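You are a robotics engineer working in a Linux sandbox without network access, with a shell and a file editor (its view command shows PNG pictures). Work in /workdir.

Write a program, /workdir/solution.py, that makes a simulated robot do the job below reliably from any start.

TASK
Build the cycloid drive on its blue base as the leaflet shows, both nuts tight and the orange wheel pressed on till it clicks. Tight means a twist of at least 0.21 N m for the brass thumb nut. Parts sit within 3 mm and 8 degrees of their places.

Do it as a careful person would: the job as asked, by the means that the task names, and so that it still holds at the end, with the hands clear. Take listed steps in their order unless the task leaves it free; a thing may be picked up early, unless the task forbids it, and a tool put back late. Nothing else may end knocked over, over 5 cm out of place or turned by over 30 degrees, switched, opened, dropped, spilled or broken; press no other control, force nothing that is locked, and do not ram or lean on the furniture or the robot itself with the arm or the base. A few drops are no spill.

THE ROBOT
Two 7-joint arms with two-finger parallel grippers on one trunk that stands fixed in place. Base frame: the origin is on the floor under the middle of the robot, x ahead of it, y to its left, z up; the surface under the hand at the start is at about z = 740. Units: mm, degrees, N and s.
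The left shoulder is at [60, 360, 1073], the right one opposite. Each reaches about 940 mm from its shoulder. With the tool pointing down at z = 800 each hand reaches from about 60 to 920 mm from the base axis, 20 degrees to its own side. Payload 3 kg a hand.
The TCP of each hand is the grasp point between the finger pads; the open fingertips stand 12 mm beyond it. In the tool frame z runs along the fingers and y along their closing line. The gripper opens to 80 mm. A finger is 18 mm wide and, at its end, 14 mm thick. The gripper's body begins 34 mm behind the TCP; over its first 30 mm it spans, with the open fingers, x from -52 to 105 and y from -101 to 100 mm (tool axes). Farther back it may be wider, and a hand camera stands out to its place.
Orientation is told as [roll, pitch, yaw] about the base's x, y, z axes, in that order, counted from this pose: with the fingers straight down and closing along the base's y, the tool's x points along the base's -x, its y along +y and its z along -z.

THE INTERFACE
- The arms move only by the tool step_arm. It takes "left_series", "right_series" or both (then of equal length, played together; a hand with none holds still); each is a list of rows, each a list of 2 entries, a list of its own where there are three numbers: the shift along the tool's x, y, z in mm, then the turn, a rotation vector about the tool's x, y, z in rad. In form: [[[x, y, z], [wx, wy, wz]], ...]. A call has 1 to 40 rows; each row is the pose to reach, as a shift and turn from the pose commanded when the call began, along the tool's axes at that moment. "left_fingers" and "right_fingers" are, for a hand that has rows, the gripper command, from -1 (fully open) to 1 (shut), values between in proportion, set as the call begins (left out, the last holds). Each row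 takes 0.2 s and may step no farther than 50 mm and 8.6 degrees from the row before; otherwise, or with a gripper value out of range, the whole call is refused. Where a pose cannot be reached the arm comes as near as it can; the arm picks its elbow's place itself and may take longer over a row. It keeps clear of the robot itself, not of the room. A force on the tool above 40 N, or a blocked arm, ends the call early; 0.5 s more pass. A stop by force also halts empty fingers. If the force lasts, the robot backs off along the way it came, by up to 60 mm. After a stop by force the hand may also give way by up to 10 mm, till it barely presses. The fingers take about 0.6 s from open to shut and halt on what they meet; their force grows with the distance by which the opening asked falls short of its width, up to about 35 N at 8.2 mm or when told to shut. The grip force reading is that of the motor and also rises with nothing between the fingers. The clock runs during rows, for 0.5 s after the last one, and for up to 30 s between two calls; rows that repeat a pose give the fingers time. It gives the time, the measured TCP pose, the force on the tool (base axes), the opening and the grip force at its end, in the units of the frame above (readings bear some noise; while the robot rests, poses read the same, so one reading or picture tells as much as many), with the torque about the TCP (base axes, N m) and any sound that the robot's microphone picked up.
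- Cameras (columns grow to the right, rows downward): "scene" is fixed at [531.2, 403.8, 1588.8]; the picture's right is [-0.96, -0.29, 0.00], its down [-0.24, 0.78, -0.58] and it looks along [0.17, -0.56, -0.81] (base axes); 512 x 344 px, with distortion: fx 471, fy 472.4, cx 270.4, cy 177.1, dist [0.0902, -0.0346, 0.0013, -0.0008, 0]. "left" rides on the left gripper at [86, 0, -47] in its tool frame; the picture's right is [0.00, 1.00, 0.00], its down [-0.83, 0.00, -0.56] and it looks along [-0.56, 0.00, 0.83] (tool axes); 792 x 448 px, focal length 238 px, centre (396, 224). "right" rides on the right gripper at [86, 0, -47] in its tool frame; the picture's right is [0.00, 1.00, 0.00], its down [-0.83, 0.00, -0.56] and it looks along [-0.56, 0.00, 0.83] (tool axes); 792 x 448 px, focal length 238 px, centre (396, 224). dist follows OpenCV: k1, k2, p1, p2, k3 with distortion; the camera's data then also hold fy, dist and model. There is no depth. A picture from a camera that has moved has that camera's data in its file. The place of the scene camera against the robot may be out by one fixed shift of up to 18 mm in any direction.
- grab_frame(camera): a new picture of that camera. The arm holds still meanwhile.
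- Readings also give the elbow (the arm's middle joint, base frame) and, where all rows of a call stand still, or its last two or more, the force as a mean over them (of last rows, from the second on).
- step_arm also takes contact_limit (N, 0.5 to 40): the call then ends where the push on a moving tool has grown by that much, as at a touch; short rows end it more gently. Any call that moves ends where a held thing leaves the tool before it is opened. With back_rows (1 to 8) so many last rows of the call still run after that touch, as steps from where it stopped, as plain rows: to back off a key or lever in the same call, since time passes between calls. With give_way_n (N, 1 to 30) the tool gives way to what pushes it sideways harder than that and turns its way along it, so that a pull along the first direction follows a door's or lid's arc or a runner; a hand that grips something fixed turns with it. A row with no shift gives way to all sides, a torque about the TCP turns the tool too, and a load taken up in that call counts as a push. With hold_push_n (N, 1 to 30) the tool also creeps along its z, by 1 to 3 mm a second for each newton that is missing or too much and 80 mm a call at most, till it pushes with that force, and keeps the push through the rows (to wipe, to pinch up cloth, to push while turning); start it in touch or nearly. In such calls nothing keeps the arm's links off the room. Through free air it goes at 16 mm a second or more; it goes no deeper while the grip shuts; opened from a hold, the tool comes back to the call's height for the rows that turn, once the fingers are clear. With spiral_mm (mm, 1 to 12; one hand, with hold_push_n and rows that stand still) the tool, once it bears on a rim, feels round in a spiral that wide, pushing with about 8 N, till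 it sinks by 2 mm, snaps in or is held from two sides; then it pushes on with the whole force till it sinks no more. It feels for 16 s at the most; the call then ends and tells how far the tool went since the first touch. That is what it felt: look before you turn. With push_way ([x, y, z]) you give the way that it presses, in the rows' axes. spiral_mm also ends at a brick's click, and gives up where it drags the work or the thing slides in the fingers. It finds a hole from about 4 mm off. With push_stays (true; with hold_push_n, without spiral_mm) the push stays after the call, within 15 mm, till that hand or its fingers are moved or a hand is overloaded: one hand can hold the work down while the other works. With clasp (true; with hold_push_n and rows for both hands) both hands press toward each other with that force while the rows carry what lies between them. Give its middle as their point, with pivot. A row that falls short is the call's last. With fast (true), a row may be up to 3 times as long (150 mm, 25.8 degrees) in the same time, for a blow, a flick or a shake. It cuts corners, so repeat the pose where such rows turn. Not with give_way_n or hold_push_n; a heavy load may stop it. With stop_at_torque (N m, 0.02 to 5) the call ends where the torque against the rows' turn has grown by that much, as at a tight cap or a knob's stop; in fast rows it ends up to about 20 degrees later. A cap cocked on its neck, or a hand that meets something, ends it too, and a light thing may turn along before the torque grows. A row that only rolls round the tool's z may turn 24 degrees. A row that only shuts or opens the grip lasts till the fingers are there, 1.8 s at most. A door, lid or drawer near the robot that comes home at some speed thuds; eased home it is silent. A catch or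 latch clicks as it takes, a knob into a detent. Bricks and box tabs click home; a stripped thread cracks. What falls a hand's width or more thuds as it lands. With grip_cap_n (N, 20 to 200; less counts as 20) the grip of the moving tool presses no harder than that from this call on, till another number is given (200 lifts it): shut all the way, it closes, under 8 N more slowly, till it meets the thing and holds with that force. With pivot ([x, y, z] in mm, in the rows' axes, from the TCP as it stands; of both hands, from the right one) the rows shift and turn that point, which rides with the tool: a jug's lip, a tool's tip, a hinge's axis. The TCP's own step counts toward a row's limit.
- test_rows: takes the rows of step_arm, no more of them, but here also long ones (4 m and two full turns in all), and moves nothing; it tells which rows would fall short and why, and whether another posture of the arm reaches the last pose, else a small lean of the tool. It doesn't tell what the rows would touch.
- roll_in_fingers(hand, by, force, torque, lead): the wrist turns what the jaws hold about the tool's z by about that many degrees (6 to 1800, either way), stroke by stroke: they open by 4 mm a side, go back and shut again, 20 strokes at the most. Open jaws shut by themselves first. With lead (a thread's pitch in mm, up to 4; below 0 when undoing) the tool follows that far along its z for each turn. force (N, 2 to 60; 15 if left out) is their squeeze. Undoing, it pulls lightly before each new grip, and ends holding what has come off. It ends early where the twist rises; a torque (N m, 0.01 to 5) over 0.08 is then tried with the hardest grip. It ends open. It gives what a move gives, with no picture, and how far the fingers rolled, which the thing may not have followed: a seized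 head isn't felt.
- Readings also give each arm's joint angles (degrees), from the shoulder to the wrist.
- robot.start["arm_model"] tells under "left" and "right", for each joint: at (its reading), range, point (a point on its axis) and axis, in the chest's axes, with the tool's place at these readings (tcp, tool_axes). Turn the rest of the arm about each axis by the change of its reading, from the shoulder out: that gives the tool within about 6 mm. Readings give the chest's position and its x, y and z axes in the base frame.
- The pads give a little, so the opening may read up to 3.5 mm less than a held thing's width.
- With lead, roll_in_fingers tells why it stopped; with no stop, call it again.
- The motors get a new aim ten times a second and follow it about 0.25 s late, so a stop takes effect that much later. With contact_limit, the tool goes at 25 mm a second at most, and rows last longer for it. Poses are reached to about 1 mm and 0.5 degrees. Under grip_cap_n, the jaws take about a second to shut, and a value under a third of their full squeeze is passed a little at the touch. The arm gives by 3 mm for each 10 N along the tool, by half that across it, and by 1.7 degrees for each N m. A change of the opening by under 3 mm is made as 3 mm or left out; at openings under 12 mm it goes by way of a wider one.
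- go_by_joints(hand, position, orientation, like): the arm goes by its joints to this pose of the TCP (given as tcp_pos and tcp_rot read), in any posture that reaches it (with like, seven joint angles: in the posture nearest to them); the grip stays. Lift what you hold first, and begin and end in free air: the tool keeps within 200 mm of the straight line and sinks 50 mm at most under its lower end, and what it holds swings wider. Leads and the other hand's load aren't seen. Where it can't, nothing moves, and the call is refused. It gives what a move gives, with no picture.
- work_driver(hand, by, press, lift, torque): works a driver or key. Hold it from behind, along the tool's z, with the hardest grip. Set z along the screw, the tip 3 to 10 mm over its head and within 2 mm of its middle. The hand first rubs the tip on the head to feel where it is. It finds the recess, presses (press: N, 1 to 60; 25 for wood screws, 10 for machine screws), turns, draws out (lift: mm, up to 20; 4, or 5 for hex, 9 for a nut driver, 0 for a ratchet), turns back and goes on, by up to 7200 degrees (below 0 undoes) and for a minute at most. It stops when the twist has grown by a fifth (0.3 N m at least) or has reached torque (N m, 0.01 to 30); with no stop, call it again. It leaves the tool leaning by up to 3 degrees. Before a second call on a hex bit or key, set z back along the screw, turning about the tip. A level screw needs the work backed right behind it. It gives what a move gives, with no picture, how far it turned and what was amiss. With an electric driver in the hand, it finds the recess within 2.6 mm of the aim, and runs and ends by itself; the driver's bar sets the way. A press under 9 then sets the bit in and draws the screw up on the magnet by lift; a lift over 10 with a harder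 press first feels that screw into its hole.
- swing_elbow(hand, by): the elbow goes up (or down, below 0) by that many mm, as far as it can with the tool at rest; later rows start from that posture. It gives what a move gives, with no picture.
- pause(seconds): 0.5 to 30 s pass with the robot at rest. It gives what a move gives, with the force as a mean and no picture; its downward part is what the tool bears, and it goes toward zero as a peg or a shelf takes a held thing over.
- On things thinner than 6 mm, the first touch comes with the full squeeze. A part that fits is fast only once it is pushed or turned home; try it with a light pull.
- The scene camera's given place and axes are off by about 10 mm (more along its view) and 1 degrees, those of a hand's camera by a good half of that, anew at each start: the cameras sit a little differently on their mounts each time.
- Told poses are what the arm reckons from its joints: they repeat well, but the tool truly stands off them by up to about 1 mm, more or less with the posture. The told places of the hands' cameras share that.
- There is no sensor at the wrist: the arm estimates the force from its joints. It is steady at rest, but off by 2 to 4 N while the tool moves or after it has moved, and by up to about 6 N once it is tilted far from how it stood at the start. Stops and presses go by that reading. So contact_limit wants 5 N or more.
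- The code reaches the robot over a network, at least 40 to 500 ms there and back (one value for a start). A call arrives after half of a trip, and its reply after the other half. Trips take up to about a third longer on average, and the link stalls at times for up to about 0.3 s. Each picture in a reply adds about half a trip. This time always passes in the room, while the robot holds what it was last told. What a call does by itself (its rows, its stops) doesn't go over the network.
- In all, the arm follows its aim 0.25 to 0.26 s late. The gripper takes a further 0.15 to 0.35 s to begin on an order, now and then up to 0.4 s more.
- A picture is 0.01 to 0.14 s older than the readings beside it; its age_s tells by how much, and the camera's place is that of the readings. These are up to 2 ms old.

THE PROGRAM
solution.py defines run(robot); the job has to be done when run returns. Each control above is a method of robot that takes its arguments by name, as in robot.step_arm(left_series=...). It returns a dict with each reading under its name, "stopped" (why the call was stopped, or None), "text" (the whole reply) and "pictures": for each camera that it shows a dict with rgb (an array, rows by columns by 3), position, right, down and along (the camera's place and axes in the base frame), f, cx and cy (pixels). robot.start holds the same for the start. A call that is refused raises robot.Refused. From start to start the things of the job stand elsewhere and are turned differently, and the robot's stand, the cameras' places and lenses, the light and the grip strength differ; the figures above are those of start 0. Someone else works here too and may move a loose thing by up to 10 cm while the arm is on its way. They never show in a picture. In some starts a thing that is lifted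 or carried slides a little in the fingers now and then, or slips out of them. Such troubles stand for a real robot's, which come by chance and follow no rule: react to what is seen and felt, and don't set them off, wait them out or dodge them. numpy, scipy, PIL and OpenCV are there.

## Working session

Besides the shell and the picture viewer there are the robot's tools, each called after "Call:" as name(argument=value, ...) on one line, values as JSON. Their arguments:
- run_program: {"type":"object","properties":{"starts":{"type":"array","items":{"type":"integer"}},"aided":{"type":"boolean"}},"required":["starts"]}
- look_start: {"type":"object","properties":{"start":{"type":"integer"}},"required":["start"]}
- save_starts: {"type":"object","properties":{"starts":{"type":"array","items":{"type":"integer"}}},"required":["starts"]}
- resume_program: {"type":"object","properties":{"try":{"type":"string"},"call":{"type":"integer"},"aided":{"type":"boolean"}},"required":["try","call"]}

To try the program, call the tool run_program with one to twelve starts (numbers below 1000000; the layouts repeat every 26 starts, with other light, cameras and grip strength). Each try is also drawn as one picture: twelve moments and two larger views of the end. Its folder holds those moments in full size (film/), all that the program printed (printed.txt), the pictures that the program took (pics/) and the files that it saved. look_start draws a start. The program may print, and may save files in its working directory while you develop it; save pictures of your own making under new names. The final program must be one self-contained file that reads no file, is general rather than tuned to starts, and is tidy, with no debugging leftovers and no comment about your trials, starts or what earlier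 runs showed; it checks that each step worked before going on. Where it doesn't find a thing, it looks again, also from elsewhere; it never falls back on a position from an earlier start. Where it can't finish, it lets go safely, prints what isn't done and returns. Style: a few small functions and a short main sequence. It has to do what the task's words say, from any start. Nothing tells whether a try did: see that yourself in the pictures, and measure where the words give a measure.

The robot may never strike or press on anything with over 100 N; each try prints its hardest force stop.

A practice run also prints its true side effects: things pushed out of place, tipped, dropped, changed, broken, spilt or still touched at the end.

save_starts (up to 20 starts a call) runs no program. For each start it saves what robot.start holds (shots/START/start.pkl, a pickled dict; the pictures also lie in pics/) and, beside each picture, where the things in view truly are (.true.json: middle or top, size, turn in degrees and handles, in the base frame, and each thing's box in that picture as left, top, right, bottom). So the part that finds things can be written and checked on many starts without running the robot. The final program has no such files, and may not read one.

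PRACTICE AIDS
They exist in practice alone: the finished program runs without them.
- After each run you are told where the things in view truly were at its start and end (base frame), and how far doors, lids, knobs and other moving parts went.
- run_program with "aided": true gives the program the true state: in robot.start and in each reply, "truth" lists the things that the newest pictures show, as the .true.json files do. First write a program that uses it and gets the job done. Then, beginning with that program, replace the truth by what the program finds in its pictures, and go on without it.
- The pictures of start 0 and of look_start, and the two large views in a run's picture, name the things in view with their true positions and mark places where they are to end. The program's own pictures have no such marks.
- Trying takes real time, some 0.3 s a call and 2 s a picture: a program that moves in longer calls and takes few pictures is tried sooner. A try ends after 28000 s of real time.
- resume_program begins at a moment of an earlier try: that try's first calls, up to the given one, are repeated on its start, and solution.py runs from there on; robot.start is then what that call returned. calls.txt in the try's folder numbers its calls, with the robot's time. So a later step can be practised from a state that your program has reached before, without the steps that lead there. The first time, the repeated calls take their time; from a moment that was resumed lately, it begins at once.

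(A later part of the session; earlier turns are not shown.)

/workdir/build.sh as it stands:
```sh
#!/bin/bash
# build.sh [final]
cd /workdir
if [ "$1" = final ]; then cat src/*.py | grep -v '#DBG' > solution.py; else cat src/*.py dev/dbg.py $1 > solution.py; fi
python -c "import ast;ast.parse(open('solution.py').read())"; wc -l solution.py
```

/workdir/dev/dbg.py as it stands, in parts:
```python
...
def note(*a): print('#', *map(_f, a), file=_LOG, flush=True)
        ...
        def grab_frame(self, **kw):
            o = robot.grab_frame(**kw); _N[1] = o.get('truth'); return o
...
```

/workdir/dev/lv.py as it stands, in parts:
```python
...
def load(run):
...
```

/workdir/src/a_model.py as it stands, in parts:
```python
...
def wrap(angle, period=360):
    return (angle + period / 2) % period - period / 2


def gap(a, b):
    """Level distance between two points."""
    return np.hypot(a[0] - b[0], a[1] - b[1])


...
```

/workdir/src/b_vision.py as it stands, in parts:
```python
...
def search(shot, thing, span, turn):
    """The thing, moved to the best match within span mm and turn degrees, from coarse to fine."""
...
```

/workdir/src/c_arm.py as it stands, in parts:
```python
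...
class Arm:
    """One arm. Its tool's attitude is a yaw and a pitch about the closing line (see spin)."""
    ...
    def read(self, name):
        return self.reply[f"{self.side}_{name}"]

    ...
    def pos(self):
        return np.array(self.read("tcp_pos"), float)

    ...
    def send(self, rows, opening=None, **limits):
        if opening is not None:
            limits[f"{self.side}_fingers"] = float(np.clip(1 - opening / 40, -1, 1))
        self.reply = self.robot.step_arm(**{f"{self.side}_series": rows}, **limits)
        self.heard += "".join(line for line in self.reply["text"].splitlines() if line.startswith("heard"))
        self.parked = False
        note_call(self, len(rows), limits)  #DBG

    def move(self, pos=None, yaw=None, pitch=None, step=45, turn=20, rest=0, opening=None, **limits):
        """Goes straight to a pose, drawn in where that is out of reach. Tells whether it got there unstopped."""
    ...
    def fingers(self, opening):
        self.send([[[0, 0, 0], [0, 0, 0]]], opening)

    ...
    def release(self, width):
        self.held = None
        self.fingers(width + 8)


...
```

```bash
cd /workdir && ls runs/011_start0 runs/012_start0 runs/013_start0 runs/014_start0; for r in 011 012 013 014; do echo == $r; f=runs/${r}_start0/log.txt; [ -f $f ] && tail -42 $f | cut -c1-330; done | head -150
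```

```text
runs/011_start0:
calls.txt
film
film.png
log.txt
p10.pkl
p20.pkl
p30.pkl
pics
printed.txt
r0.pkl
r1.pkl
r2.pkl
r3.pkl
r4.pkl
solution.py
w.pkl
w_0.pkl
w_2.pkl
w_3.pkl
w_4.pkl

runs/012_start0:
calls.txt
e.pkl
film
film.png
log.txt
pics
printed.txt
r2.pkl
r5.pkl
solution.py
t0.pkl
t3.pkl
t6.pkl
t9.pkl
w_0.pkl
w_2.pkl
w_3.pkl

runs/013_start0:
calls.txt
film
film.png
log.txt
printed.txt
solution.py

runs/014_start0:
calls.txt
film
film.png
log.txt
p16.pkl
p24.pkl
p8.pkl
pics
printed.txt
s.pkl
solution.py
t2.pkl
t5.pkl
t8.pkl
w_0.pkl
w_2.pkl
w_3.pkl
== 011
go [ 789.4 -196.6  847.9] None {} | 216.7 [789.4, -196.6, 848.9] [-0.1, -0.3, -0.1] F [1.2, 0.1, 2.1] T [-0.13, 0.31, 0.06] open 27.0 34.8 
roll {'by': 360, 'force': 15, 'torque': 0.3, 'lead': 1.0} | 245.6 [789.6, -197.1, 848.8] [0.2, -0.5, -0.4] F [1.3, 1.0, -0.6] T [-0.21, 0.11, -0.01] open 41.9 0.0 ['fingers rolled: 360.0', 'strokes: 4']
{'name': 'brass thumb nut', 'centre': [789.0, -196.0, 842.0], 'size': [28.0, 27.0, 15.0], 'yaw': 180.0, 'tilt': 0, 'foot_top_z': [834.0, 849.0]}
roll {'by': 1800, 'force': 15, 'torque': 0.3, 'lead': 1.0} | 312.5 [789.5, -197.4, 847.2] [0.9, 0.2, -101.2] F [0.9, 0.9, -0.1] T [-0.09, 0.3, -0.03] open 41.9 0.0 ['fingers rolled: 1000.0', 'strokes: 7']
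{'name': 'brass thumb nut', 'centre': [789.0, -196.0, 839.0], 'size': [28.0, 27.0, 15.0], 'yaw': -101.0, 'tilt': 0, 'foot_top_z': [832.0, 847.0]}
roll {'by': 1800, 'force': 15, 'torque': 0.3, 'lead': 1.0} | 377.4 [789.6, -197.1, 845.9] [0.4, 0.1, -101.8] F [2.3, -0.5, 0.0] T [0.16, 0.37, -0.09] open 42.5 0.1 ['fingers rolled: 900.0', 'strokes: 6']
{'name': 'brass thumb nut', 'centre': [789.0, -196.0, 837.0], 'size': [28.0, 27.0, 15.0], 'yaw': -166.0, 'tilt': 0, 'foot_top_z': [829.0, 844.0]}
roll {'by': 1800, 'force': 15, 'torque': 0.3, 'lead': 1.0} | 449.7 [788.6, -198.8, 847.9] [0.0, -0.3, -102.2] F [0.9, -0.2, -1.3] T [-0.1, 0.23, -0.06] open 42.2 0.0 ['fingers rolled: 900.0', 'strokes: 6']
{'name': 'brass thumb nut', 'centre': [788.0, -198.0, 837.0], 'size': [28.0, 27.0, 15.0], 'yaw': -173.0, 'tilt': 0, 'foot_top_z': [829.0, 844.0]}
roll {'by': 1800, 'force': 15, 'torque': 0.3, 'lead': 1.0} | 522.8 [787.0, -199.1, 847.6] [0.0, 0.2, -101.8] F [1.6, 0.5, 0.1] T [-0.07, 0.21, 0.07] open 42.2 0.0 ['fingers rolled: 900.0', 'strokes: 6']
{'name': 'brass thumb nut', 'centre': [787.0, -199.0, 837.0], 'size': [28.0, 27.0, 15.0], 'yaw': -177.0, 'tilt': 0, 'foot_top_z': [829.0, 844.0]}
go [ 787.  -199.1  900. ] None {} | 524.1 [786.6, -198.6, 900.1] [0.1, 0.1, -101.8] F [1.3, -0.5, 0.3] T [0.1, 0.15, -0.06] open 42.2 0.0 
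go [ 635. -382.  900.] None {} | 526.3 [749.7, -243.6, 900.2] [0.0, 0.2, -142.7] F [0.6, -0.8, -0.3] T [0.16, 0.22, -0.05] open 42.2 0.1 ['right hand out of reach, approached as far as the arm can: row 6 (row 6: joint 7 at its end (1 is at the shoulder); short by 7.0 mm and 5.0 degrees)']
go [ 635. -382.  900.] -0.42500000000000004 {} | 527.7 [749.8, -243.4, 900.2] [0.0, 0.2, -143.1] F [0.3, -0.9, -0.5] T [0.12, 0.2, -0.04] open 57.0 0.0 ['right hand out of reach, approached as far as the arm can: row 1 (row 1: joint 7 at its end (1 is at the shoulder); short by 11.0 mm and 8.0 degrees)']
{'name': 'output wheel', 'centre': [635.0, -382.0, 753.0], 'size': [48.0, 47.0, 14.0], 'yaw': 89.0, 'tilt': 0, 'foot_top_z': [746.0, 760.0]}
go [ 634.2 -383.4  793.8] None {} | 528.9 [749.7, -243.4, 900.2] [0.0, 0.2, -143.1] F [0.3, -0.9, -0.5] T [0.12, 0.19, -0.04] open 57.0 0.1 ['right hand out of reach, approached as far as the arm can: row 1 (row 1: joint 7 at its end (1 is at the shoulder); short by 13.0 mm and 8.0 degrees)']
go [ 634.2 -383.4  793.8] None {} | 529.7 [749.7, -243.3, 900.2] [0.0, 0.2, -143.1] F [0.2, -1.0, -0.4] T [0.13, 0.18, -0.05] open 57.0 0.0 ['right hand out of reach, approached as far as the arm can: row 1 (row 1: joint 7 at its end (1 is at the shoulder); short by 13.0 mm and 8.0 degrees)']
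go [ 634.2 -383.4  758.8] None {'contact_limit': 10} | 530.5 [749.7, -243.3, 900.2] [0.0, 0.2, -143.1] F [0.2, -0.9, -0.4] T [0.13, 0.17, -0.05] open 57.0 0.1 ['right hand out of reach, approached as far as the arm can: row 1 (row 1: joint 7 at its end (1 is at the shoulder); short by 10.0 mm and 5.0 degrees)']
go [ 749.7 -243.3  900.2] 1.0 {} | 531.9 [749.7, -243.3, 900.2] [0.0, 0.2, -143.1] F [0.3, -0.8, -0.5] T [0.11, 0.18, -0.04] open 0.0 26.5 
go [ 749.7 -243.3  900. ] None {} | 532.7 [749.6, -243.3, 899.7] [-0.1, 0.2, -143.1] F [0.8, -1.1, -0.8] T [0.11, 0.16, -0.03] open 0.0 26.4 
go [ 789.2 -126.4  900. ] None {} | 537.0 [788.5, -126.0, 899.5] [-0.5, 0.3, 0.3] F [1.8, -0.2, -1.3] T [-0.02, 0.14, -0.09] open 0.0 26.1 
go [ 789.2 -126.4  875.3] None {} | 538.2 [789.6, -126.4, 875.5] [0.2, -0.1, -0.3] F [1.0, -0.4, 0.6] T [-0.05, 0.22, 0.0] open 0.0 26.6 
go [ 789.2 -126.4  843.3] None {'contact_limit': 8} | 541.6 [789.9, -126.5, 860.5] [0.1, -0.1, -0.3] F [0.8, 0.1, 0.3] T [0.14, 0.14, 0.03] open 0.0 25.8 ["stopped in row 12 (right hand): the force on the tool changed by as much as was asked; the commanded pose now lies on the row's line, as far along as the tool got"]
go [ 789.9 -126.5  860.5] None {'hold_push_n': 10} | 544.1 [789.7, -126.5, 860.4] [0.1, -0.3, -0.3] F [0.6, -0.3, 9.8] T [0.08, 0.18, 0.03] open 0.0 26.2 
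[{'name': 'output wheel', 'centre': [635.0, -382.0, 753.0], 'size': [48.0, 47.0, 14.0], 'yaw': 89.0, 'tilt': 0, 'foot_top_z': [746.0, 760.0]}]
go [ 789.7 -126.5  860.4] None {'hold_push_n': 20} | 546.7 [790.3, -126.3, 860.3] [0.1, -0.4, -0.3] F [-1.8, -0.7, 20.2] T [-0.05, 0.22, 0.04] open 0.0 26.4 
[{'name': 'output wheel', 'centre': [635.0, -382.0, 753.0], 'size': [48.0, 47.0, 14.0], 'yaw': 89.0, 'tilt': 0, 'foot_top_z': [746.0, 760.0]}]
go [ 790.3 -126.3  860.3] None {'hold_push_n': 30} | 549.3 [790.7, -126.2, 860.1] [0.0, -0.6, -0.4] F [-4.0, -1.2, 30.2] T [-0.1, 0.27, -0.01] open 0.0 26.5 
[{'name': 'output wheel', 'centre': [635.0, -382.0, 753.0], 'size': [48.0, 47.0, 14.0], 'yaw': 89.0, 'tilt': 0, 'foot_top_z': [746.0, 760.0]}]
go [ 790.7 -126.2  860.1] -0.375 {} | 551.8 [791.5, -125.8, 860.4] [0.1, -0.4, -0.4] F [1.0, 0.8, 0.2] T [-0.1, 0.14, -0.07] open 54.9 0.0 
go [ 791.5 -125.8  900. ] None {} | 552.9 [790.0, -127.0, 882.1] [0.4, 0.0, 0.1] F [2.0, -0.9, -0.5] T [0.03, 0.31, -0.18] open 54.9 0.0 
== 012
turn 300 {'stop_at_torque': 0.2} j7 96.8 | 259.4 [789.8, -197.5, 843.3] [0.2, 0.0, -90.4] F [2.3, -1.8, -0.5] T [-0.2, 0.18, 0.11] open 27.6 18.3 
go [ 789.8 -197.5  843.3] 0.125 {} | 261.0 [789.3, -196.2, 843.2] [0.2, 0.0, -89.9] F [1.2, 1.7, -0.6] T [-0.23, 0.2, 0.14] open 35.6 0.0 
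turn -300 {'fast': False} j7 -181.2 | 264.2 [789.3, -196.8, 843.9] [0.2, 0.3, -149.8] F [0.5, -0.1, 0.0] T [0.08, 0.12, -0.1] open 35.6 0.1 
go [ 789.3 -196.8  843.9] 1.0 {'grip_cap_n': 20} | 265.6 [789.4, -196.8, 843.7] [0.1, 0.3, -150.0] F [1.0, 0.1, -0.4] T [0.04, 0.16, -0.06] open 27.6 17.5 
turn 300 {'stop_at_torque': 0.2} j7 96.0 | 269.3 [789.9, -197.3, 843.3] [0.2, 0.0, -90.2] F [0.7, -2.8, -0.1] T [-0.07, 0.09, -0.01] open 27.6 20.7 
go [ 789.9 -197.3  843.3] 0.125 {} | 270.7 [789.5, -196.3, 843.2] [0.2, 0.0, -90.3] F [0.6, -0.1, -0.4] T [-0.04, 0.03, -0.01] open 35.6 0.0 
row 1 steps farther than a row can; nothing moved
turn -300 {} j7 -181.2 | 274.0 [789.0, -196.4, 844.1] [0.1, 0.4, -149.5] F [-0.5, 0.4, -0.7] T [-0.02, 0.04, -0.13] open 35.6 0.0 
go [ 789.  -196.4  844.1] 1.0 {'grip_cap_n': 20} | 275.7 [789.1, -196.8, 844.0] [0.1, 0.3, -149.9] F [0.1, 0.3, -0.7] T [0.03, 0.13, -0.12] open 27.0 18.2 
turn 300 {'stop_at_torque': 0.2} j7 -143.8 | 276.9 [789.1, -196.5, 843.8] [-0.1, 0.2, 170.4] F [3.0, 1.3, 0.0] T [-0.18, 0.33, 0.02] open 27.0 18.6 ['stopped in row 3 (right hand): the torque grew by the amount asked; the commanded pose is now the measured one']
{'name': 'brass thumb nut', 'centre': [790.0, -196.0, 838.0], 'size': [28.0, 27.0, 15.0], 'yaw': -10.0, 'tilt': 0, 'foot_top_z': [831.0, 846.0]}
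go [ 789.1 -196.5  843.8] 0.125 {} | 278.7 [789.1, -196.5, 843.8] [-0.1, 0.2, 170.4] F [2.0, 0.9, -0.1] T [-0.16, 0.32, 0.0] open 35.0 0.0 
turn -40 {} j7 -182.0 | 279.7 [789.2, -196.7, 843.9] [0.1, 0.3, -149.0] F [0.0, 0.1, -0.9] T [-0.12, 0.02, -0.11] open 35.0 0.1 
go [ 789.2 -196.7  843.9] 1.0 {'grip_cap_n': 200} | 280.9 [789.3, -196.7, 843.6] [0.1, 0.3, -149.3] F [0.6, 0.0, -1.0] T [-0.06, 0.01, -0.06] open 27.3 35.6 
turn 2 {} j7 -179.8 | 281.7 [789.5, -196.8, 843.6] [0.0, 0.3, -151.3] F [-1.3, 0.1, -1.1] T [-0.08, -0.02, -0.06] open 27.3 34.7 
{'name': 'brass thumb nut', 'centre': [790.0, -196.0, 838.0], 'size': [28.0, 27.0, 15.0], 'yaw': -12.0, 'tilt': 0, 'foot_top_z': [831.0, 846.0]}
turn 2 {} j7 -177.9 | 282.7 [789.5, -196.8, 843.6] [0.1, 0.3, -153.4] F [-1.0, -0.2, -0.8] T [-0.05, 0.0, -0.05] open 27.3 35.5 
turn 2 {} j7 -175.8 | 283.5 [789.5, -196.7, 843.6] [0.1, 0.3, -155.5] F [-0.4, 0.2, -1.5] T [-0.01, 0.0, 0.01] open 27.3 35.0 
turn 2 {} j7 -174.1 | 284.3 [789.5, -196.7, 843.6] [0.1, 0.3, -157.4] F [-1.2, -0.5, -0.7] T [0.04, 0.06, 0.03] open 27.3 35.3 
{'name': 'brass thumb nut', 'centre': [790.0, -196.0, 838.0], 'size': [28.0, 27.0, 15.0], 'yaw': -18.0, 'tilt': 0, 'foot_top_z': [831.0, 846.0]}
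turn 2 {} j7 -172.2 | 285.3 [789.4, -196.7, 843.6] [0.1, 0.3, -159.4] F [0.7, 0.5, -1.6] T [-0.05, 0.07, 0.0] open 27.3 35.3 
turn 2 {} j7 -170.2 | 286.1 [789.4, -196.7, 843.6] [0.1, 0.3, -161.6] F [-0.7, -0.4, -0.4] T [0.02, 0.07, 0.11] open 27.3 35.2 
turn 2 {} j7 -168.4 | 286.9 [789.4, -196.7, 843.6] [0.1, 0.3, -163.4] F [-0.6, -0.2, -1.0] T [-0.06, 0.04, 0.05] open 27.3 35.1 
{'name': 'brass thumb nut', 'centre': [790.0, -196.0, 838.0], 'size': [28.0, 27.0, 15.0], 'yaw': -24.0, 'tilt': 0, 'foot_top_z': [831.0, 846.0]}
turn 2 {} j7 -166.7 | 287.9 [789.4, -196.7, 843.6] [0.1, 0.3, -165.2] F [0.7, 0.3, -0.8] T [-0.04, 0.12, 0.07] open 27.3 35.1 
turn 2 {} j7 -164.7 | 288.7 [789.4, -196.7, 843.6] [0.1, 0.3, -167.4] F [-0.6, 0.3, -1.3] T [0.03, 0.12, 0.07] open 27.3 34.9 
turn 2 {} j7 -163.0 | 289.5 [789.4, -196.7, 843.6] [0.1, 0.3, -169.2] F [0.0, 0.8, -1.4] T [0.05, 0.14, 0.0] open 27.3 35.1 
{'name': 'brass thumb nut', 'centre': [790.0, -196.0, 838.0], 'size': [28.0, 27.0, 15.0], 'yaw': -30.0, 'tilt': 0, 'foot_top_z': [831.0, 846.0]}
go [ 789.4 -196.7  843.6] 0.125 {} | 290.9 [789.5, -196.7, 843.6] [0.1, 0.3, -169.5] F [0.4, 0.7, -1.3] T [-0.02, 0.16, 0.0] open 35.3 0.1 
go [ 789.5 -196.7  900. ] None {} | 291.9 [789.3, -197.0, 900.0] [0.1, 0.3, -169.6] F [1.1, -0.4, -0.4] T [-0.06, 0.23, -0.1] open 35.3 0.0 
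turn 103.5 {} j7 -66.7 | 293.6 [789.6, -197.0, 900.2] [0.0, -0.2, 86.5] F [1.1, -0.5, -0.5] T [0.11, 0.1, 0.07] open 35.3 0.0 
[{'name': 'ring roller', 'centre': [845.0, 115.0, 755.0], 'size': [18.0, 17.0, 18.0], 'yaw': -90.0, 'tilt': 0, 'foot_top_z': [746.0, 764.0]}, {'name': 'ring roller', 'centre': [845.0, 63.0, 755.0], 'size': [18.0, 17.0, 18.0], 'yaw': -90.0, 'tilt': 0, 'foot_top_z': [746.0, 764.0]}, {'name': 'ring roller', 'centre': [845.0, 11.0, 
go [ 635. -382.  900.] -0.42500000000000004 {} | 295.9 [635.7, -382.8, 900.3] [-0.4, 0.2, 90.4] F [0.8, 2.1, -0.8] T [-0.34, 0.2, -0.04] open 57.4 0.1 
{'name': 'output wheel', 'centre': [635.0, -382.0, 753.0], 'size': [48.0, 47.0, 14.0], 'yaw': 89.0, 'tilt': 0, 'foot_top_z': [746.0, 760.0]}
go [ 634.2 -383.4  793.8] None {} | 297.7 [634.2, -383.4, 793.4] [0.0, -0.3, 90.3] F [1.2, 1.0, 0.6] T [-0.2, 0.2, -0.04] open 57.4 0.0 
go [ 634.2 -383.4  758.8] None {'contact_limit': 10} | 300.1 [634.7, -383.7, 758.9] [0.2, 0.2, 89.9] F [0.9, -0.3, -0.8] T [-0.09, 0.2, 0.01] open 57.4 0.1 
go [ 634.7 -383.7  758.9] 1.0 {} | 301.8 [634.7, -383.7, 758.9] [0.2, 0.2, 89.9] F [0.9, -0.4, -0.7] T [-0.09, 0.2, -0.02] open 46.2 35.6 
go [ 634.7 -383.7  900. ] None {} | 303.6 [634.5, -383.7, 899.4] [0.3, 0.1, 89.9] F [1.8, 0.1, -1.4] T [-0.06, 0.14, 0.0] open 46.2 35.1 
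go [ 789.2 -126.4  900. ] None {} | 306.7 [789.4, -126.2, 901.0] [0.0, -0.3, 0.0] F [0.8, -0.9, -0.7] T [0.03, 0.11, -0.12] open 46.2 35.1 
go [ 789.2 -126.4  875.3] None {} | 307.9 [789.3, -127.0, 874.8] [-0.2, 0.3, 0.0] F [0.4, -0.5, -1.5] T [0.0, 0.01, -0.02] open 46.2 34.6 
go [ 789.2 -126.4  875.3] None {} | 309.1 [789.0, -126.0, 874.8] [-0.1, -0.2, 0.0] F [0.4, -0.2, -1.5] T [0.01, 0.1, 0.0] open 46.2 35.2 
go [ 789.2 -126.4  843.3] None {'contact_limit': 8} | 312.5 [789.8, -126.5, 857.8] [-0.1, -0.2, 0.0] F [1.6, 0.7, -1.0] T [-0.21, 0.31, -0.04] open 46.2 34.8 ["stopped in row 13 (right hand): the force on the tool changed by as much as was asked; the commanded pose now lies on the row's line, as far along as the tool got"]
== 013
go [ 789.4 -196.6  847.9] None {} | 216.5 [789.4, -196.6, 848.9] [-0.1, -0.3, -0.1] F [1.2, 0.1, 1.9] T [-0.13, 0.32, 0.07] open 27.0 34.8 
turn 90 {} j7 96.7 | 217.9 [790.6, -195.6, 848.8] [0.3, 0.0, -90.2] F [4.7, 3.5, 1.2] T [-0.16, 0.16, -0.04] open 27.0 35.0 
go [ 790.6 -195.6  848.8] 0.125 {} | 219.5 [790.6, -195.7, 848.7] [0.3, 0.0, -90.3] F [0.8, 0.4, -0.9] T [-0.16, 0.16, 0.01] open 35.0 0.0 
turn -310 {} j7 -190.7 | 222.8 [789.3, -196.2, 845.7] [0.3, 0.1, -139.8] F [0.7, -0.5, -0.1] T [0.02, 0.22, -0.03] open 35.0 0.1 
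go [ 789.3 -196.2  845.7] 1.0 {'grip_cap_n': 200} | 224.0 [789.3, -197.2, 845.8] [-0.1, 0.2, -140.1] F [1.6, -2.7, 0.0] T [-0.03, 0.27, -0.04] open 27.0 35.0 
turn 310 {} j7 96.2 | 227.2 [789.8, -198.0, 845.4] [0.2, -0.2, -90.5] F [0.8, -4.5, -0.6] T [0.05, 0.21, -0.04] open 27.0 34.6 
go [ 789.8 -198.   845.4] 0.125 {} | 228.4 [789.0, -196.4, 845.4] [0.0, 0.3, -90.0] F [0.7, -0.9, -0.7] T [-0.01, 0.18, -0.06] open 35.0 0.1 
turn -310 {} j7 -190.5 | 231.6 [789.6, -197.2, 843.8] [0.2, 0.2, -139.8] F [1.2, -0.8, -0.7] T [0.06, 0.16, -0.12] open 35.0 0.1 
go [ 789.6 -197.2  843.8] 1.0 {'grip_cap_n': 200} | 232.8 [789.5, -196.7, 843.6] [0.2, 0.2, -140.2] F [2.0, -1.8, -1.2] T [0.11, 0.16, -0.05] open 26.7 35.3 
turn 310 {} j7 96.2 | 236.0 [789.7, -197.1, 842.8] [0.0, -0.1, -90.1] F [0.7, -0.8, -0.7] T [0.04, 0.16, -0.01] open 26.7 34.7 
go [ 789.7 -197.1  842.8] 0.125 {} | 237.2 [789.7, -197.2, 842.8] [0.0, -0.1, -90.0] F [0.7, -1.1, -0.6] T [0.05, 0.16, 0.02] open 34.7 0.0 
turn -310 {} j7 -191.2 | 240.5 [790.2, -196.5, 844.3] [0.2, 0.3, -139.5] F [1.2, -1.1, 0.0] T [-0.03, 0.32, -0.04] open 34.7 0.0 
go [ 790.2 -196.5  844.3] 1.0 {'grip_cap_n': 200} | 241.5 [789.1, -196.8, 844.1] [0.2, 0.3, -140.3] F [0.8, -1.0, 0.0] T [-0.02, 0.22, 0.01] open 27.0 35.1 
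turn 310 {} j7 96.4 | 244.7 [789.6, -197.4, 843.4] [0.2, 0.1, -90.3] F [1.7, -0.6, 1.7] T [-0.11, 0.38, -0.07] open 27.0 34.7 
go [ 789.6 -197.4  843.4] 0.125 {} | 245.9 [789.1, -196.7, 842.5] [0.2, 0.0, -90.2] F [1.7, 1.0, -1.4] T [-0.08, 0.34, -0.09] open 35.0 0.0 
turn -310 {} j7 -190.9 | 249.2 [789.4, -196.9, 844.5] [-0.1, 0.3, -139.9] F [0.8, 0.5, 0.5] T [-0.16, 0.19, 0.03] open 35.0 0.0 
go [ 789.4 -196.9  844.5] 1.0 {'grip_cap_n': 200} | 250.4 [789.6, -196.6, 844.2] [0.0, 0.3, -140.4] F [0.9, -0.4, 0.2] T [-0.16, 0.15, -0.05] open 27.0 35.0 
turn 310 {} j7 96.5 | 253.7 [789.6, -196.8, 843.7] [0.1, -0.1, -90.1] F [1.1, 0.6, -1.0] T [-0.26, 0.12, 0.08] open 27.0 34.4 
go [ 789.6 -196.8  843.7] 0.125 {} | 254.9 [789.6, -196.8, 843.7] [0.1, -0.1, -90.2] F [0.8, 0.7, -0.9] T [-0.24, 0.15, 0.07] open 35.0 0.1 
turn -310 {} j7 -190.8 | 258.1 [788.7, -196.1, 843.4] [0.3, 0.4, -139.6] F [0.9, 0.1, -1.1] T [-0.05, 0.21, -0.08] open 35.0 0.1 
go [ 788.7 -196.1  843.4] 1.0 {'grip_cap_n': 200} | 259.3 [789.3, -196.8, 843.4] [0.3, 0.4, -140.1] F [2.2, -0.1, -0.8] T [-0.13, 0.24, -0.06] open 27.0 35.1 
turn 310 {} j7 96.4 | 262.5 [789.5, -197.3, 842.9] [0.1, 0.2, -90.2] F [1.9, -2.8, -0.5] T [0.05, 0.26, 0.05] open 27.0 35.4 
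go [ 789.5 -197.3  842.9] 0.125 {} | 263.8 [789.4, -196.5, 843.0] [0.1, 0.2, -90.2] F [1.7, 0.2, 0.1] T [-0.07, 0.2, 0.02] open 35.0 0.1 
turn -310 {} j7 -190.8 | 267.0 [789.7, -196.1, 843.7] [0.1, 0.3, -139.8] F [1.4, -0.7, -0.2] T [0.05, 0.15, -0.21] open 35.0 0.0 
go [ 789.7 -196.1  843.7] 1.0 {'grip_cap_n': 200} | 268.2 [789.5, -196.8, 843.4] [0.1, 0.2, -140.1] F [0.6, -1.2, -0.4] T [0.05, 0.16, -0.13] open 27.0 35.2 
turn 310 {} j7 96.7 | 271.4 [789.5, -197.1, 842.6] [0.0, 0.0, -90.4] F [0.0, -0.8, -0.1] T [-0.11, 0.18, -0.12] open 27.0 35.2 
go [ 789.5 -197.1  842.6] 0.125 {} | 272.6 [789.5, -197.1, 842.6] [0.0, 0.0, -90.3] F [0.4, -0.9, -0.3] T [-0.06, 0.2, -0.1] open 35.0 0.2 
turn -310 {} j7 -190.7 | 275.8 [789.0, -196.9, 843.3] [0.1, 0.3, -139.9] F [1.7, 0.2, -1.4] T [0.01, 0.17, -0.04] open 35.0 0.1 
go [ 789.  -196.9  843.3] 1.0 {'grip_cap_n': 200} | 277.0 [789.3, -196.7, 843.7] [0.1, 0.4, -140.0] F [1.6, 0.5, -1.3] T [0.02, 0.16, -0.08] open 27.0 35.0 
== 014
turn 120 {} j7 -77.8 | 278.6 [789.2, -197.3, 843.3] [-0.2, 0.0, 99.6] F [0.5, -2.6, 0.2] T [0.07, 0.13, -0.01] open 26.7 34.7 
turn 150 {'stop_at_torque': 0.3} j7 -4.3 | 284.5 [789.3, -197.1, 843.2] [0.0, -0.1, 19.7] F [0.4, 0.7, -1.3] T [-0.01, 0.1, -0.07] open 26.7 35.1 ['stopped in row 21 (right hand): the torque grew by the amount asked; the commanded pose is now the measured one']
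[('bearin', [790.0, -126.0, 825.0], -91.0), ('brass ', [789.0, -196.0, 837.0], -160.0)]
turn 3 {} j7 -2.2 | 285.5 [789.4, -197.1, 843.2] [0.0, -0.1, 17.4] F [0.6, -1.4, -1.1] T [0.2, 0.04, 0.26] open 26.7 34.6 
turn 3 {} j7 0.7 | 286.4 [789.4, -197.0, 843.2] [0.0, -0.1, 14.3] F [0.6, -1.4, -0.2] T [0.11, 0.06, 0.29] open 26.7 35.1 
turn 3 {} j7 3.2 | 287.2 [789.4, -197.0, 843.2] [0.0, -0.2, 11.5] F [0.3, -0.7, -0.1] T [0.06, 0.12, 0.43] open 26.7 35.3 
[('bearin', [790.0, -126.0, 825.0], -91.0), ('brass ', [789.0, -196.0, 837.0], -167.0)]
turn 3 {} j7 6.3 | 288.3 [789.4, -197.1, 843.2] [0.0, -0.2, 8.2] F [0.0, 0.3, -1.0] T [0.08, 0.11, 0.37] open 26.7 34.9 
turn 3 {} j7 8.9 | 289.1 [789.4, -197.1, 843.2] [0.0, -0.2, 5.3] F [0.9, -0.9, -0.9] T [-0.06, 0.11, 0.41] open 26.7 35.6 
turn 3 {} j7 11.5 | 289.9 [789.4, -197.1, 843.3] [0.0, -0.2, 2.5] F [0.8, -0.9, -0.9] T [-0.09, 0.18, 0.46] open 27.0 35.0 
[('bearin', [790.0, -126.0, 825.0], -91.0), ('brass ', [789.0, -196.0, 837.0], -173.0)]
turn 3 {} j7 14.5 | 290.9 [789.4, -197.1, 843.3] [0.0, -0.2, -0.8] F [-0.2, -1.4, -0.2] T [0.19, 0.09, 0.18] open 27.0 35.0 
turn 3 {} j7 17.1 | 291.7 [789.4, -197.1, 843.3] [0.0, -0.3, -3.5] F [0.0, -1.4, 0.0] T [0.0, 0.22, 0.21] open 27.0 34.7 
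turn 3 {} j7 20.2 | 292.5 [789.4, -197.1, 843.3] [0.0, -0.3, -7.0] F [0.6, 0.4, -0.6] T [-0.07, 0.21, 0.22] open 27.3 34.9 
[('bearin', [790.0, -126.0, 825.0], -91.0), ('brass ', [789.0, -196.0, 837.0], -174.0)]
go [ 789.4 -197.1  843.3] 0.125 {} | 293.9 [789.4, -197.2, 843.4] [0.0, -0.3, -7.1] F [0.4, 0.2, -0.6] T [0.02, 0.21, -0.04] open 35.3 0.1 
go [ 789.4 -197.2  900. ] None {} | 294.9 [789.5, -197.2, 900.2] [0.0, -0.3, -7.1] F [1.1, -0.7, -1.8] T [0.05, 0.14, -0.07] open 35.3 0.1 
turn -80.3 {} j7 -54.6 | 296.3 [789.3, -197.0, 900.5] [-0.2, 0.1, 73.5] F [1.2, -1.2, -0.3] T [-0.04, 0.16, -0.08] open 35.3 0.0 
go [ 635. -382.  900.] -0.42500000000000004 {} | 298.1 [633.3, -381.4, 899.2] [-0.1, -0.2, 89.4] F [1.4, -0.1, -1.1] T [-0.02, 0.31, -0.05] open 57.4 0.0 
{'name': 'output wheel', 'centre': [635.0, -382.0, 753.0], 'size': [48.0, 47.0, 14.0], 'yaw': 89.0, 'tilt': 0, 'foot_top_z': [746.0, 760.0]}
go [ 634.2 -383.4  793.8] None {} | 299.9 [634.4, -382.9, 793.7] [0.2, -0.1, 90.0] F [0.9, -0.1, -0.9] T [-0.04, 0.19, -0.07] open 57.4 0.2 
go [ 634.2 -383.4  758.8] None {'contact_limit': 10} | 302.3 [633.8, -383.3, 759.1] [0.2, -0.1, 90.0] F [0.6, 0.3, -0.1] T [-0.11, 0.24, 0.0] open 57.4 0.1 
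go [ 633.8 -383.3  759.1] 1.0 {} | 304.0 [633.7, -383.7, 759.1] [0.1, 0.2, 90.0] F [1.2, 0.4, -0.5] T [-0.11, 0.16, 0.0] open 46.2 34.9 
go [ 633.7 -383.7  900. ] None {} | 305.8 [633.8, -384.2, 900.1] [0.1, 0.2, 89.9] F [0.7, -0.1, 0.0] T [0.09, 0.1, -0.02] open 46.2 34.7 
go [ 789.2 -126.4  900. ] None {} | 308.9 [788.1, -125.1, 900.4] [0.0, -0.3, 0.6] F [0.7, 0.5, -1.4] T [-0.17, 0.13, -0.01] open 46.2 35.0 
go [ 789.2 -126.4  867.3] None {} | 310.2 [789.0, -126.2, 867.0] [-0.1, -0.1, -0.5] F [1.9, 0.5, -0.4] T [-0.1, 0.23, 0.08] open 46.2 35.2 
go [ 789.2 -126.4  843.3] None {'contact_limit': 8} | 312.8 [789.9, -126.3, 858.5] [-0.1, -0.3, 0.0] F [2.0, 0.6, -0.5] T [-0.13, 0.3, 0.11] open 46.2 34.8 ["stopped in row 9 (right hand): the force on the tool changed by as much as was asked; the commanded pose now lies on the row's line, as far along as the tool got"]
go [ 789.9 -126.3  858.5] None {'hold_push_n': 8} | 314.8 [789.6, -126.8, 850.4] [0.2, 0.3, 0.0] F [-1.2, -2.7, 8.8] T [0.01, 0.5, 0.03] open 46.2 35.0 
[('bearin', [790.0, -126.0, 825.0], -91.0), ('brass ', [789.0, -196.0, 837.0], -174.0), ('output', [791.0, -126.0, 845.0], 0.0)]
go [ 789.6 -126.8  850.4] None {'hold_push_n': 16} | 316.8 [789.9, -127.0, 850.1] [0.3, 0.0, 0.0] F [-2.1, -2.9, 16.0] T [0.03, 0.49, 0.03] open 46.2 35.0 
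[('bearin', [790.0, -126.0, 825.0], -91.0), ('brass ', [789.0, -196.0, 837.0], -174.0), ('output', [791.0, -126.0, 845.0], 0.0)]
go [ 789.9 -127.   850.1] None {'hold_push_n': 24} | 318.8 [790.4, -126.9, 849.2] [0.1, -0.2, 0.0] F [-5.7, -5.5, 24.0] T [-0.1, 0.55, 0.09] open 46.2 34.5 ['heard: snap']
[('bearin', [790.0, -125.0, 825.0], -91.0), ('brass ', [789.0, -196.0, 837.0], -174.0), ('output', [791.0, -126.0, 844.0], 0.0)]
```

```bash
cd /workdir && cat > dev/nuts.py <<'EOF'
exec(open('/workdir/dev/lv.py').read())
import sys
for f in sorted(sum((glob.glob(f'runs/{a}*/log.txt') for a in sys.argv[1:]),[])):
    run=f.split('/')[1]; S=pickle.load(open(f'runs/{run}/shots.pkl','rb')); lines=open(f).read().split('# MOUNT nut')[1:]
    for part in lines:
        part=part.split('# MOUNT')[0]; sh=re.findall(r'shot (\d+) (\w+)',part)
        ins=[int(i) for i,t in sh if t=='insert']; 
        if not ins or not S[ins[0]]['truth']: continue
        d=S[ins[0]]; n0=[x for x in d['truth'] if 'nut' in x['name'] and x['centre'][2]>860]; b0=[x['yaw'] for x in d['truth'] if 'bearing bridge' in x['name']]
        e=[int(i) for i,t in sh if t=='seated']
        n1=e and [x for x in S[e[0]]['truth'] if 'nut' in x['name'] and gap(x['centre'],d['pos'])<9]; b1=e and [x['yaw'] for x in S[e[0]]['truth'] if 'bearing bridge' in x['name']]
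        g=re.findall(r" take .* (\S+) *$",part,re.M); il=re.search(r'# insert 0 (\S+)',part)[1]; z=re.findall(r'\d+ \S+ r insert .*?\] \[',part)[-1].split(',')[-1][:6]
        print(run,part[:9],'grip',g[-1],'left',il,z,'wrings',part.count('# wring'),n0 and n0[0]['yaw'],n1 and n1[0]['yaw'],'over',n0 and n1 and wrap(n0[0]['yaw']-b0[0]+20-n1[0]['yaw']+b1[0]))
EOF
python dev/nuts.py 015 016 017
```

```text
016_start0  [  0.  - grip 34.7 left -0.18  848.8 wrings 2 -84.0 -80.0 over 16.0
016_start0  [ 0.  70 grip 35.1 left -0.09  848.6 wrings 3 180.0 -173.0 over 13.0
016_start1  [  0.  - grip 39.9 left -0.11  850.3 wrings 1 -84.0 -84.0 over 20.0
016_start1  [ 0.  70 grip 39.8 left -0.18  851.1 wrings 3 180.0 -176.0 over 16.0
016_start12  [  0.  - grip 42.5 left -0.22  850.0 wrings 1 -84.0 -82.0 over 18.0
016_start12  [ 0.  70 grip 43.0 left -0.56  849.5 wrings 2 180.0 179.0 over 21.0
016_start3  [  0.  - grip 30.8 left -0.29  849.5 wrings 3 -84.0 -78.0 over 13.0
016_start3  [ 0.  70 grip 30.9 left -0.20  849.8 wrings 4 -84.0 -81.0 over 17.0
016_start8  [  0.  - grip 31.4 left -0.26  849.5 wrings 4 -84.0 -73.0 over 9.0
016_start8  [ 0.  70 grip 30.8 left -0.10  850.2 wrings 2 -84.0 -77.0 over 13.0
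017_start11  [  0.  - grip 28.6 left 0.23  849.5 wrings 2 -84.0 -72.0 over 8.0
017_start11  [ 0.  70 grip 29.5 left 0.35  849.5 wrings 5 180.0 -172.0 over 12.0
017_start15  [  0.  - grip 38.2 left -0.12  849.6 wrings 2 -84.0 -81.0 over 17.0
017_start15  [ 0.  70 grip N'] left 0.02  851.1 wrings 2 180.0 -178.0 over 18.0
017_start16  [  0.  - grip 30.7 left -0.37  852.7 wrings 14 -84.0 [] over []
017_start18  [  0.  - grip 33.2 left -0.26  849.7 wrings 5 -84.0 -77.0 over 13.0
017_start18  [ 0.  70 grip 33.2 left 0.08  850.2 wrings 5 180.0 -163.0 over 3.0
017_start19  [  0.  - grip 44.3 left -0.36  849.7 wrings 3 -84.0 -80.0 over 16.0
017_start19  [ 0.  70 grip 43.9 left 0.14  849.7 wrings 1 180.0 -176.0 over 16.0
017_start2  [  0.  - grip 38.4 left -0.26  849.6 wrings 2 -84.0 -73.0 over 10.0
017_start2  [ 0.  70 grip 39.4 left 0.00  849.1 wrings 4 180.0 -177.0 over 16.0
017_start20  [  0.  - grip 33.6 left -0.20  849.9 wrings 3 -84.0 -79.0 over 15.0
017_start20  [ 0.  70 grip 33.2 left 0.19  849.5 wrings 4 180.0 -175.0 over 15.0
017_start21  [  0.  - grip 24.1 left -0.10  849.2 wrings 1 -84.0 -69.0 over 5.0
017_start21  [ 0.  70 grip 23.5 left 0.39  849.9 wrings 4 180.0 179.0 over 20.0
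```

```bash
cd /workdir && grep -E "screw_down" runs/017_start21/log.txt | grep -B3 -m1 "torque grew" | cut -c1-170; grep -E "screw_down" runs/017_start19/log.txt | grep -B3 -m2 "torque grew" | cut -c1-170
cat > dev/x1.py <<'EOF'

def run(robot):
    arm = Arm(robot, 'right'); c = arm.pos.copy()
    def truth():
        o = robot.grab_frame(camera='right')
        return [(x['yaw'], x['foot_top_z'][0]) for x in o['truth'] if 'nut' in x['name'] and gap(x['centre'], c) < 9], [x['yaw'] for x in o['truth'] if 'bearing bridge' in x['name']]
    def tz(n=3):
        v = [arm.read('wrist_torque')[2]]
        for _ in range(n - 1):
            arm.send([[[0, 0, 0], [0, 0, 0]]]); v.append(arm.read('wrist_torque')[2])
        return v
    note('start', arm.yaw, truth())
    arm.move(c, arm.yaw - 70, turn=6); y0 = arm.yaw
    A = []
    for k in range(36):
        arm.move(c, arm.yaw - 2); A.append((tz(), arm.read('opening'), truth() if k % 2 else ''))
    arm.release(28); arm.move(c, y0 + 10); arm.move(c, y0)
    for a in A:
        arm.move(c, arm.yaw - 2); b = tz(); note('T', arm.yaw, np.mean(a[0]) - np.mean(b), np.array(a[0]), np.array(b), a[1], a[2])
    for name, turn, n in (('slow', 3, 3), ('mid', 7, 3), ('fast', 24, 4)):
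        for k in range(n):
            arm.move(c, y0 + 7 * k, turn=24); arm.fingers(0); arm.move(c, arm.yaw - 72, turn=turn); arm.release(28)
            note('P', name, truth(), arm.reply['text'].count('stops so far'))
EOF
./build.sh dev/x1.py
```

```text
342 571.0 r screw_down 13 {'stop_at': 0.3, 'fast': 1} [790.7, -197.8, 843.6] [0.0, 0.2, -90.1] F [-1.8, -0.9, 0.7] Tz -0.07 o 27.0 23.8 
344 575.8 r screw_down 13 {'fast': 1} [790.5, -198.3, 844.4] [0.1, 0.0, -145.4] F [-0.6, 0.4, 0.0] Tz 0.06 o 35.9 0.1 
345 576.9 r screw_down 1 {'fingers': 1.0} [790.6, -198.2, 844.4] [0.1, 0.0, -145.7] F [-0.3, -0.1, -0.2] Tz 0.05 o 27.0 24.1 
346 579.0 r screw_down 13 {'stop_at': 0.3, 'fast': 1} [790.6, -198.4, 843.9] [0.1, 0.0, 74.5] F [-2.7, -2.2, 1.2] Tz 0.18 o 27.0 24.0 ['stopped in row 8 (right hand): the
262 373.3 r screw_down 9 {'stop_at': 0.3, 'fast': 1} [790.3, -345.0, 849.4] [0.0, -0.1, -100.2] F [-2.7, 2.2, 2.4] Tz 0.03 o 26.7 44.2 
264 378.3 r screw_down 13 {'fast': 1} [790.2, -346.2, 847.1] [-0.1, 0.1, -155.8] F [-0.9, 0.3, -1.9] Tz -0.02 o 35.6 0.0 
265 379.4 r screw_down 1 {'fingers': 1.0} [790.5, -345.5, 847.1] [0.0, 0.1, -155.9] F [-0.2, 0.1, -1.2] Tz -0.07 o 27.1 43.7 
266 382.6 r screw_down 13 {'stop_at': 0.3, 'fast': 1} [790.2, -345.6, 846.8] [-0.3, 0.1, 50.3] F [-1.8, -1.3, -0.2] Tz 0.07 o 27.1 44.1 ['stopped in row 8 (right hand): t
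--
299 441.4 r screw_down 1 {'fingers': 1.0} [790.2, -346.0, 844.0] [0.1, 0.1, -155.9] F [-1.4, -0.2, -0.7] Tz 0.1 o 27.1 44.6 
304 445.7 r screw_down 1 {'fast': 1} [790.1, -345.7, 844.5] [0.1, 0.1, -155.9] F [-0.8, 0.3, -0.6] Tz 0.1 o 36.0 0.0 
305 446.9 r screw_down 1 {'fingers': 1.0} [790.3, -346.0, 843.9] [0.1, 0.1, -155.9] F [0.1, -1.7, -0.6] Tz 0.11 o 27.1 43.9 
306 449.9 r screw_down 13 {'stop_at': 0.3, 'fast': 1} [789.7, -346.2, 843.3] [0.0, 0.1, -44.9] F [-1.2, -1.3, -0.7] Tz -0.18 o 27.1 43.8 ['stopped in row 12 (right hand):
1099 solution.py
```

Call:
resume_program(try="017_start16", call=269, aided=true)

```text
start 16: the program ran to its end; ended at 779 s after 289 calls; force stops 0; side effects: none; picture: runs/018_start16/film.png
truly, at the start (base frame, mm): ring roller middle [845.0, -35.0, 755.0], turned -90.0 degrees; ring roller middle [845.0, -87.0, 755.0], turned -90.0 degrees; ring roller middle [845.0, -139.0, 755.0], turned -90.0 degrees; ring roller middle [793.0, -35.0, 755.0], turned -90.0 degrees; ring roller middle [793.0, -87.0, 755.0], turned -90.0 degrees; ring roller middle [793.0, -139.0, 755.0], turned -90.0 degrees; bridge spacer middle [735.0, -35.0, 759.0], turned -90.0 degrees; bridge spacer middle [735.0, -87.0, 759.0], turned -90.0 degrees; eccentric cam middle [735.0, -139.0, 755.0], turned -90.0 degrees; cam bearing middle [635.0, -40.0, 754.0], turned 180.0 degrees; lobed disc middle [804.0, -491.0, 755.0], turned -3.0 degrees; output hub middle [717.0, -475.0, 771.0], turned -90.0 degrees; bearing bridge middle [640.0, -275.0, 760.0], turned -90.0 degrees; top bearing middle [635.0, -410.0, 751.0], turned 180.0 degrees; brass thumb nut middle [630.0, -100.0, 753.0], turned 180.0 degrees; brass thumb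 nut middle [670.0, -150.0, 753.0], turned 180.0 degrees
truly, at the end (base frame, mm): ring roller middle [745.0, -275.0, 805.0], turned -117.0 degrees; ring roller middle [767.0, -316.0, 805.0], turned -28.0 degrees; ring roller middle [769.0, -236.0, 805.0], turned -32.0 degrees; ring roller middle [812.0, -317.0, 805.0], turned -67.0 degrees; ring roller middle [815.0, -238.0, 805.0], turned -37.0 degrees; ring roller middle [837.0, -278.0, 805.0], turned -127.0 degrees; bridge spacer middle [789.0, -347.0, 809.0], turned -104.0 degrees; bridge spacer middle [794.0, -207.0, 809.0], turned -91.0 degrees; eccentric cam middle [794.0, -277.0, 805.0], turned -92.0 degrees; cam bearing middle [794.0, -277.0, 804.0], turned -111.0 degrees; lobed disc middle [793.0, -279.0, 805.0], turned -19.0 degrees; output hub middle [791.0, -276.0, 823.0], turned -91.0 degrees; bearing bridge middle [792.0, -277.0, 825.0], turned -92.0 degrees; top bearing middle [791.0, -276.0, 829.0], turned -121.0 degrees; brass thumb nut middle [789.0, -347.0, 837.0], turned -83.0 degrees; brass thumb nut middle [670.0, -150.0, 753.0], turned 180.0 degrees
```

```bash
cd /workdir && grep "^# " runs/018_start16/log.txt | cut -c1-140
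```

```text
# start 204.20 [(57.0, 830.0)] [-90.0]
# T 132.20 0.08 [-0.04 -0.01 -0.01] [-0.1  -0.09 -0.1 ] 27.20 
# T 130.20 0.11 [0.02 0.02 0.03] [-0.09 -0.09 -0.08] 27.20 [(-17.0, 829.0)] [-90.0]
# T 128.20 0.09 [-0.03 -0.04 -0.04] [-0.12 -0.13 -0.13] 27.20 
# T 126.20 0.15 [-0.01 -0.03 -0.01] [-0.16 -0.17 -0.17] 27.20 [(-22.0, 829.0)] [-90.0]
# T 124.20 0.11 [-0.06 -0.06 -0.07] [-0.18 -0.17 -0.18] 27.20 
# T 122.20 0.08 [-0.11 -0.1  -0.1 ] [-0.18 -0.19 -0.19] 27.20 [(-26.0, 829.0)] [-90.0]
# T 120.20 0.12 [-0.02 -0.01 -0.01] [-0.14 -0.13 -0.13] 27.20 
# T 118.20 0.08 [-0.05 -0.06 -0.06] [-0.14 -0.14 -0.14] 27.20 [(-29.0, 829.0)] [-90.0]
# T 116.20 0.13 [-0.02 -0.03 -0.03] [-0.16 -0.15 -0.15] 27.20 
# T 114.20 0.03 [-0.03 -0.04 -0.04] [-0.06 -0.08 -0.07] 27.20 [(-33.0, 829.0)] [-90.0]
# T 112.20 0.03 [ 0.   -0.01 -0.01] [-0.03 -0.04 -0.04] 27.20 
# T 110.20 0.00 [ 0.   -0.01 -0.01] [-0.01 -0.01 -0.01] 27.20 [(-37.0, 829.0)] [-90.0]
# T 108.20 0.12 [0.02 0.   0.  ] [-0.11 -0.12 -0.12] 27.20 
# T 106.20 0.05 [-0.03 -0.04 -0.04] [-0.09 -0.09 -0.09] 27.20 [(-42.0, 829.0)] [-90.0]
# T 104.20 0.05 [ 0.01 -0.02 -0.02] [-0.06 -0.06 -0.06] 27.20 
# T 102.20 0.10 [-0.01 -0.02 -0.02] [-0.11 -0.11 -0.12] 27.20 [(-45.0, 829.0)] [-90.0]
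# T 100.20 0.04 [-0.02 -0.04 -0.04] [-0.07 -0.07 -0.07] 27.20 
# T 98.20 0.01 [-0.06 -0.08 -0.08] [-0.09 -0.08 -0.09] 27.20 [(-50.0, 829.0)] [-90.0]
# T 96.20 0.09 [0.05 0.02 0.01] [-0.06 -0.07 -0.07] 27.20 
# T 94.20 0.03 [0.03 0.   0.  ] [-0.02 -0.03 -0.02] 27.20 [(-54.0, 829.0)] [-90.0]
# T 92.20 0.11 [0.08 0.02 0.03] [-0.1  -0.05 -0.06] 27.20 
# T 90.20 0.27 [0.15 0.08 0.07] [-0.17 -0.17 -0.18] 27.20 [(-58.0, 829.0)] [-90.0]
# T 88.20 0.22 [0.18 0.1  0.09] [-0.1 -0.1 -0.1] 27.20 
# T 86.20 0.19 [0.2  0.14 0.14] [-0.03 -0.03 -0.03] 27.20 [(-61.0, 829.0)] [-90.0]
# T 84.20 0.20 [0.18 0.1  0.08] [-0.08 -0.08 -0.08] 27.20 
# T 82.20 0.26 [0.29 0.16 0.13] [-0.06 -0.07 -0.07] 27.20 [(-65.0, 829.0)] [-90.0]
# T 80.20 0.19 [0.22 0.11 0.11] [-0.04 -0.04 -0.04] 27.20 
# T 78.20 0.14 [0.24 0.12 0.1 ] [0.01 0.01 0.01] 27.20 [(-68.0, 829.0)] [-90.0]
# T 76.20 0.17 [0.18 0.08 0.01] [-0.08 -0.08 -0.08] 27.20 
# T 74.20 0.12 [0.14 0.04 0.04] [-0.05 -0.05 -0.05] 27.20 [(-69.0, 829.0)] [-90.0]
# T 72.20 0.21 [0.2  0.15 0.1 ] [-0.06 -0.06 -0.06] 27.20 
# T 70.20 0.15 [0.18 0.13 0.07] [-0.02 -0.02 -0.03] 27.20 [(-70.0, 829.0)] [-90.0]
# T 68.20 0.10 [0.15 0.11 0.07] [0.01 0.01 0.01] 27.20 
# T 66.20 0.08 [0.07 0.09 0.01] [-0.02 -0.02 -0.02] 27.20 [(-70.0, 829.0)] [-90.0]
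# T 64.20 0.06 [ 0.07  0.03 -0.01] [-0.03 -0.03 -0.02] 27.20 
# T 62.20 0.01 [ 0.03 -0.01 -0.05] [-0.02 -0.02 -0.02] 26.80 [(-70.0, 829.0)] [-90.0]
# P slow [(-74.0, 829.0)] [-90.0] 0
# P slow [(-75.0, 829.0)] [-90.0] 0
# P slow [(-76.0, 829.0)] [-90.0] 0
# P mid [(-77.0, 829.0)] [-90.0] 0
# P mid [(-78.0, 829.0)] [-90.0] 0
# P mid [(-78.0, 829.0)] [-90.0] 0
# P fast [(-80.0, 829.0)] [-91.0] 0
# P fast [(-82.0, 829.0)] [-91.0] 0
# P fast [(-83.0, 829.0)] [-91.0] 0
# P fast [(-83.0, 829.0)] [-92.0] 0
```

```bash
cd /workdir && cat > dev/x1.py <<'EOF'

def run(robot):
    arm = Arm(robot, 'right'); c = arm.pos.copy(); high = arm.yaw
    def truth():
        o = robot.grab_frame(camera='right')
        return [x['yaw'] for x in o['truth'] if 'nut' in x['name'] and gap(x['centre'], c) < 9], [x['yaw'] for x in o['truth'] if 'bearing bridge' in x['name']]
    note('start', arm.yaw, truth()); arm.release(28)
    for k in range(16):
        arm.move(c, high, turn=24); arm.move(c, high - 4 - 5 * (k % 6)); arm.fingers(0); t0 = arm.read('wrist_torque')[2]; y = arm.yaw
        ok = arm.move(c, arm.yaw - 56, turn=7, stop_at_torque=0.25); y -= arm.yaw
        if not ok: arm.move(c, arm.yaw - 56 + y, turn=7)
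        t1 = arm.read('wrist_torque')[2]; arm.release(28); t2 = arm.read('wrist_torque')[2]
        note('P', k, 'free' if ok else f'stop {y:.0f}', t0, t1, t2, t1 - t2, truth())
    for level in (.3, .35, .4, .45, .5):
        arm.move(c, high, turn=24); arm.move(c, high - 4); arm.fingers(0); y = arm.yaw
        ok = arm.move(c, arm.yaw - 56, turn=7, stop_at_torque=level); arm.release(28); note('L', level, 'free' if ok else f'stop {y - arm.yaw:.0f}', truth())
    for k in range(4):
        arm.move(c, high - 5 * k, turn=24); arm.fingers(0); arm.move(c, arm.yaw - 72, turn=14); arm.release(28); note('F', truth())
EOF
./build.sh dev/x1.py; grep -E "^(337|341|345) " runs/017_start21/log.txt | cut -c1-150
```

```text
1094 solution.py
337 558.2 r screw_down 1 {'fingers': 1.0} [790.4, -198.0, 843.9] [-0.1, 0.0, -145.7] F [-2.1, 1.6, 0.0] Tz 0.05 o 27.4 24.5 
341 567.3 r screw_down 1 {'fingers': 1.0} [791.0, -197.9, 844.3] [0.0, 0.0, -145.8] F [-0.7, 1.2, -0.7] Tz -0.01 o 27.0 24.0 
345 576.9 r screw_down 1 {'fingers': 1.0} [790.6, -198.2, 844.4] [0.1, 0.0, -145.7] F [-0.3, -0.1, -0.2] Tz 0.05 o 27.0 24.1 
```

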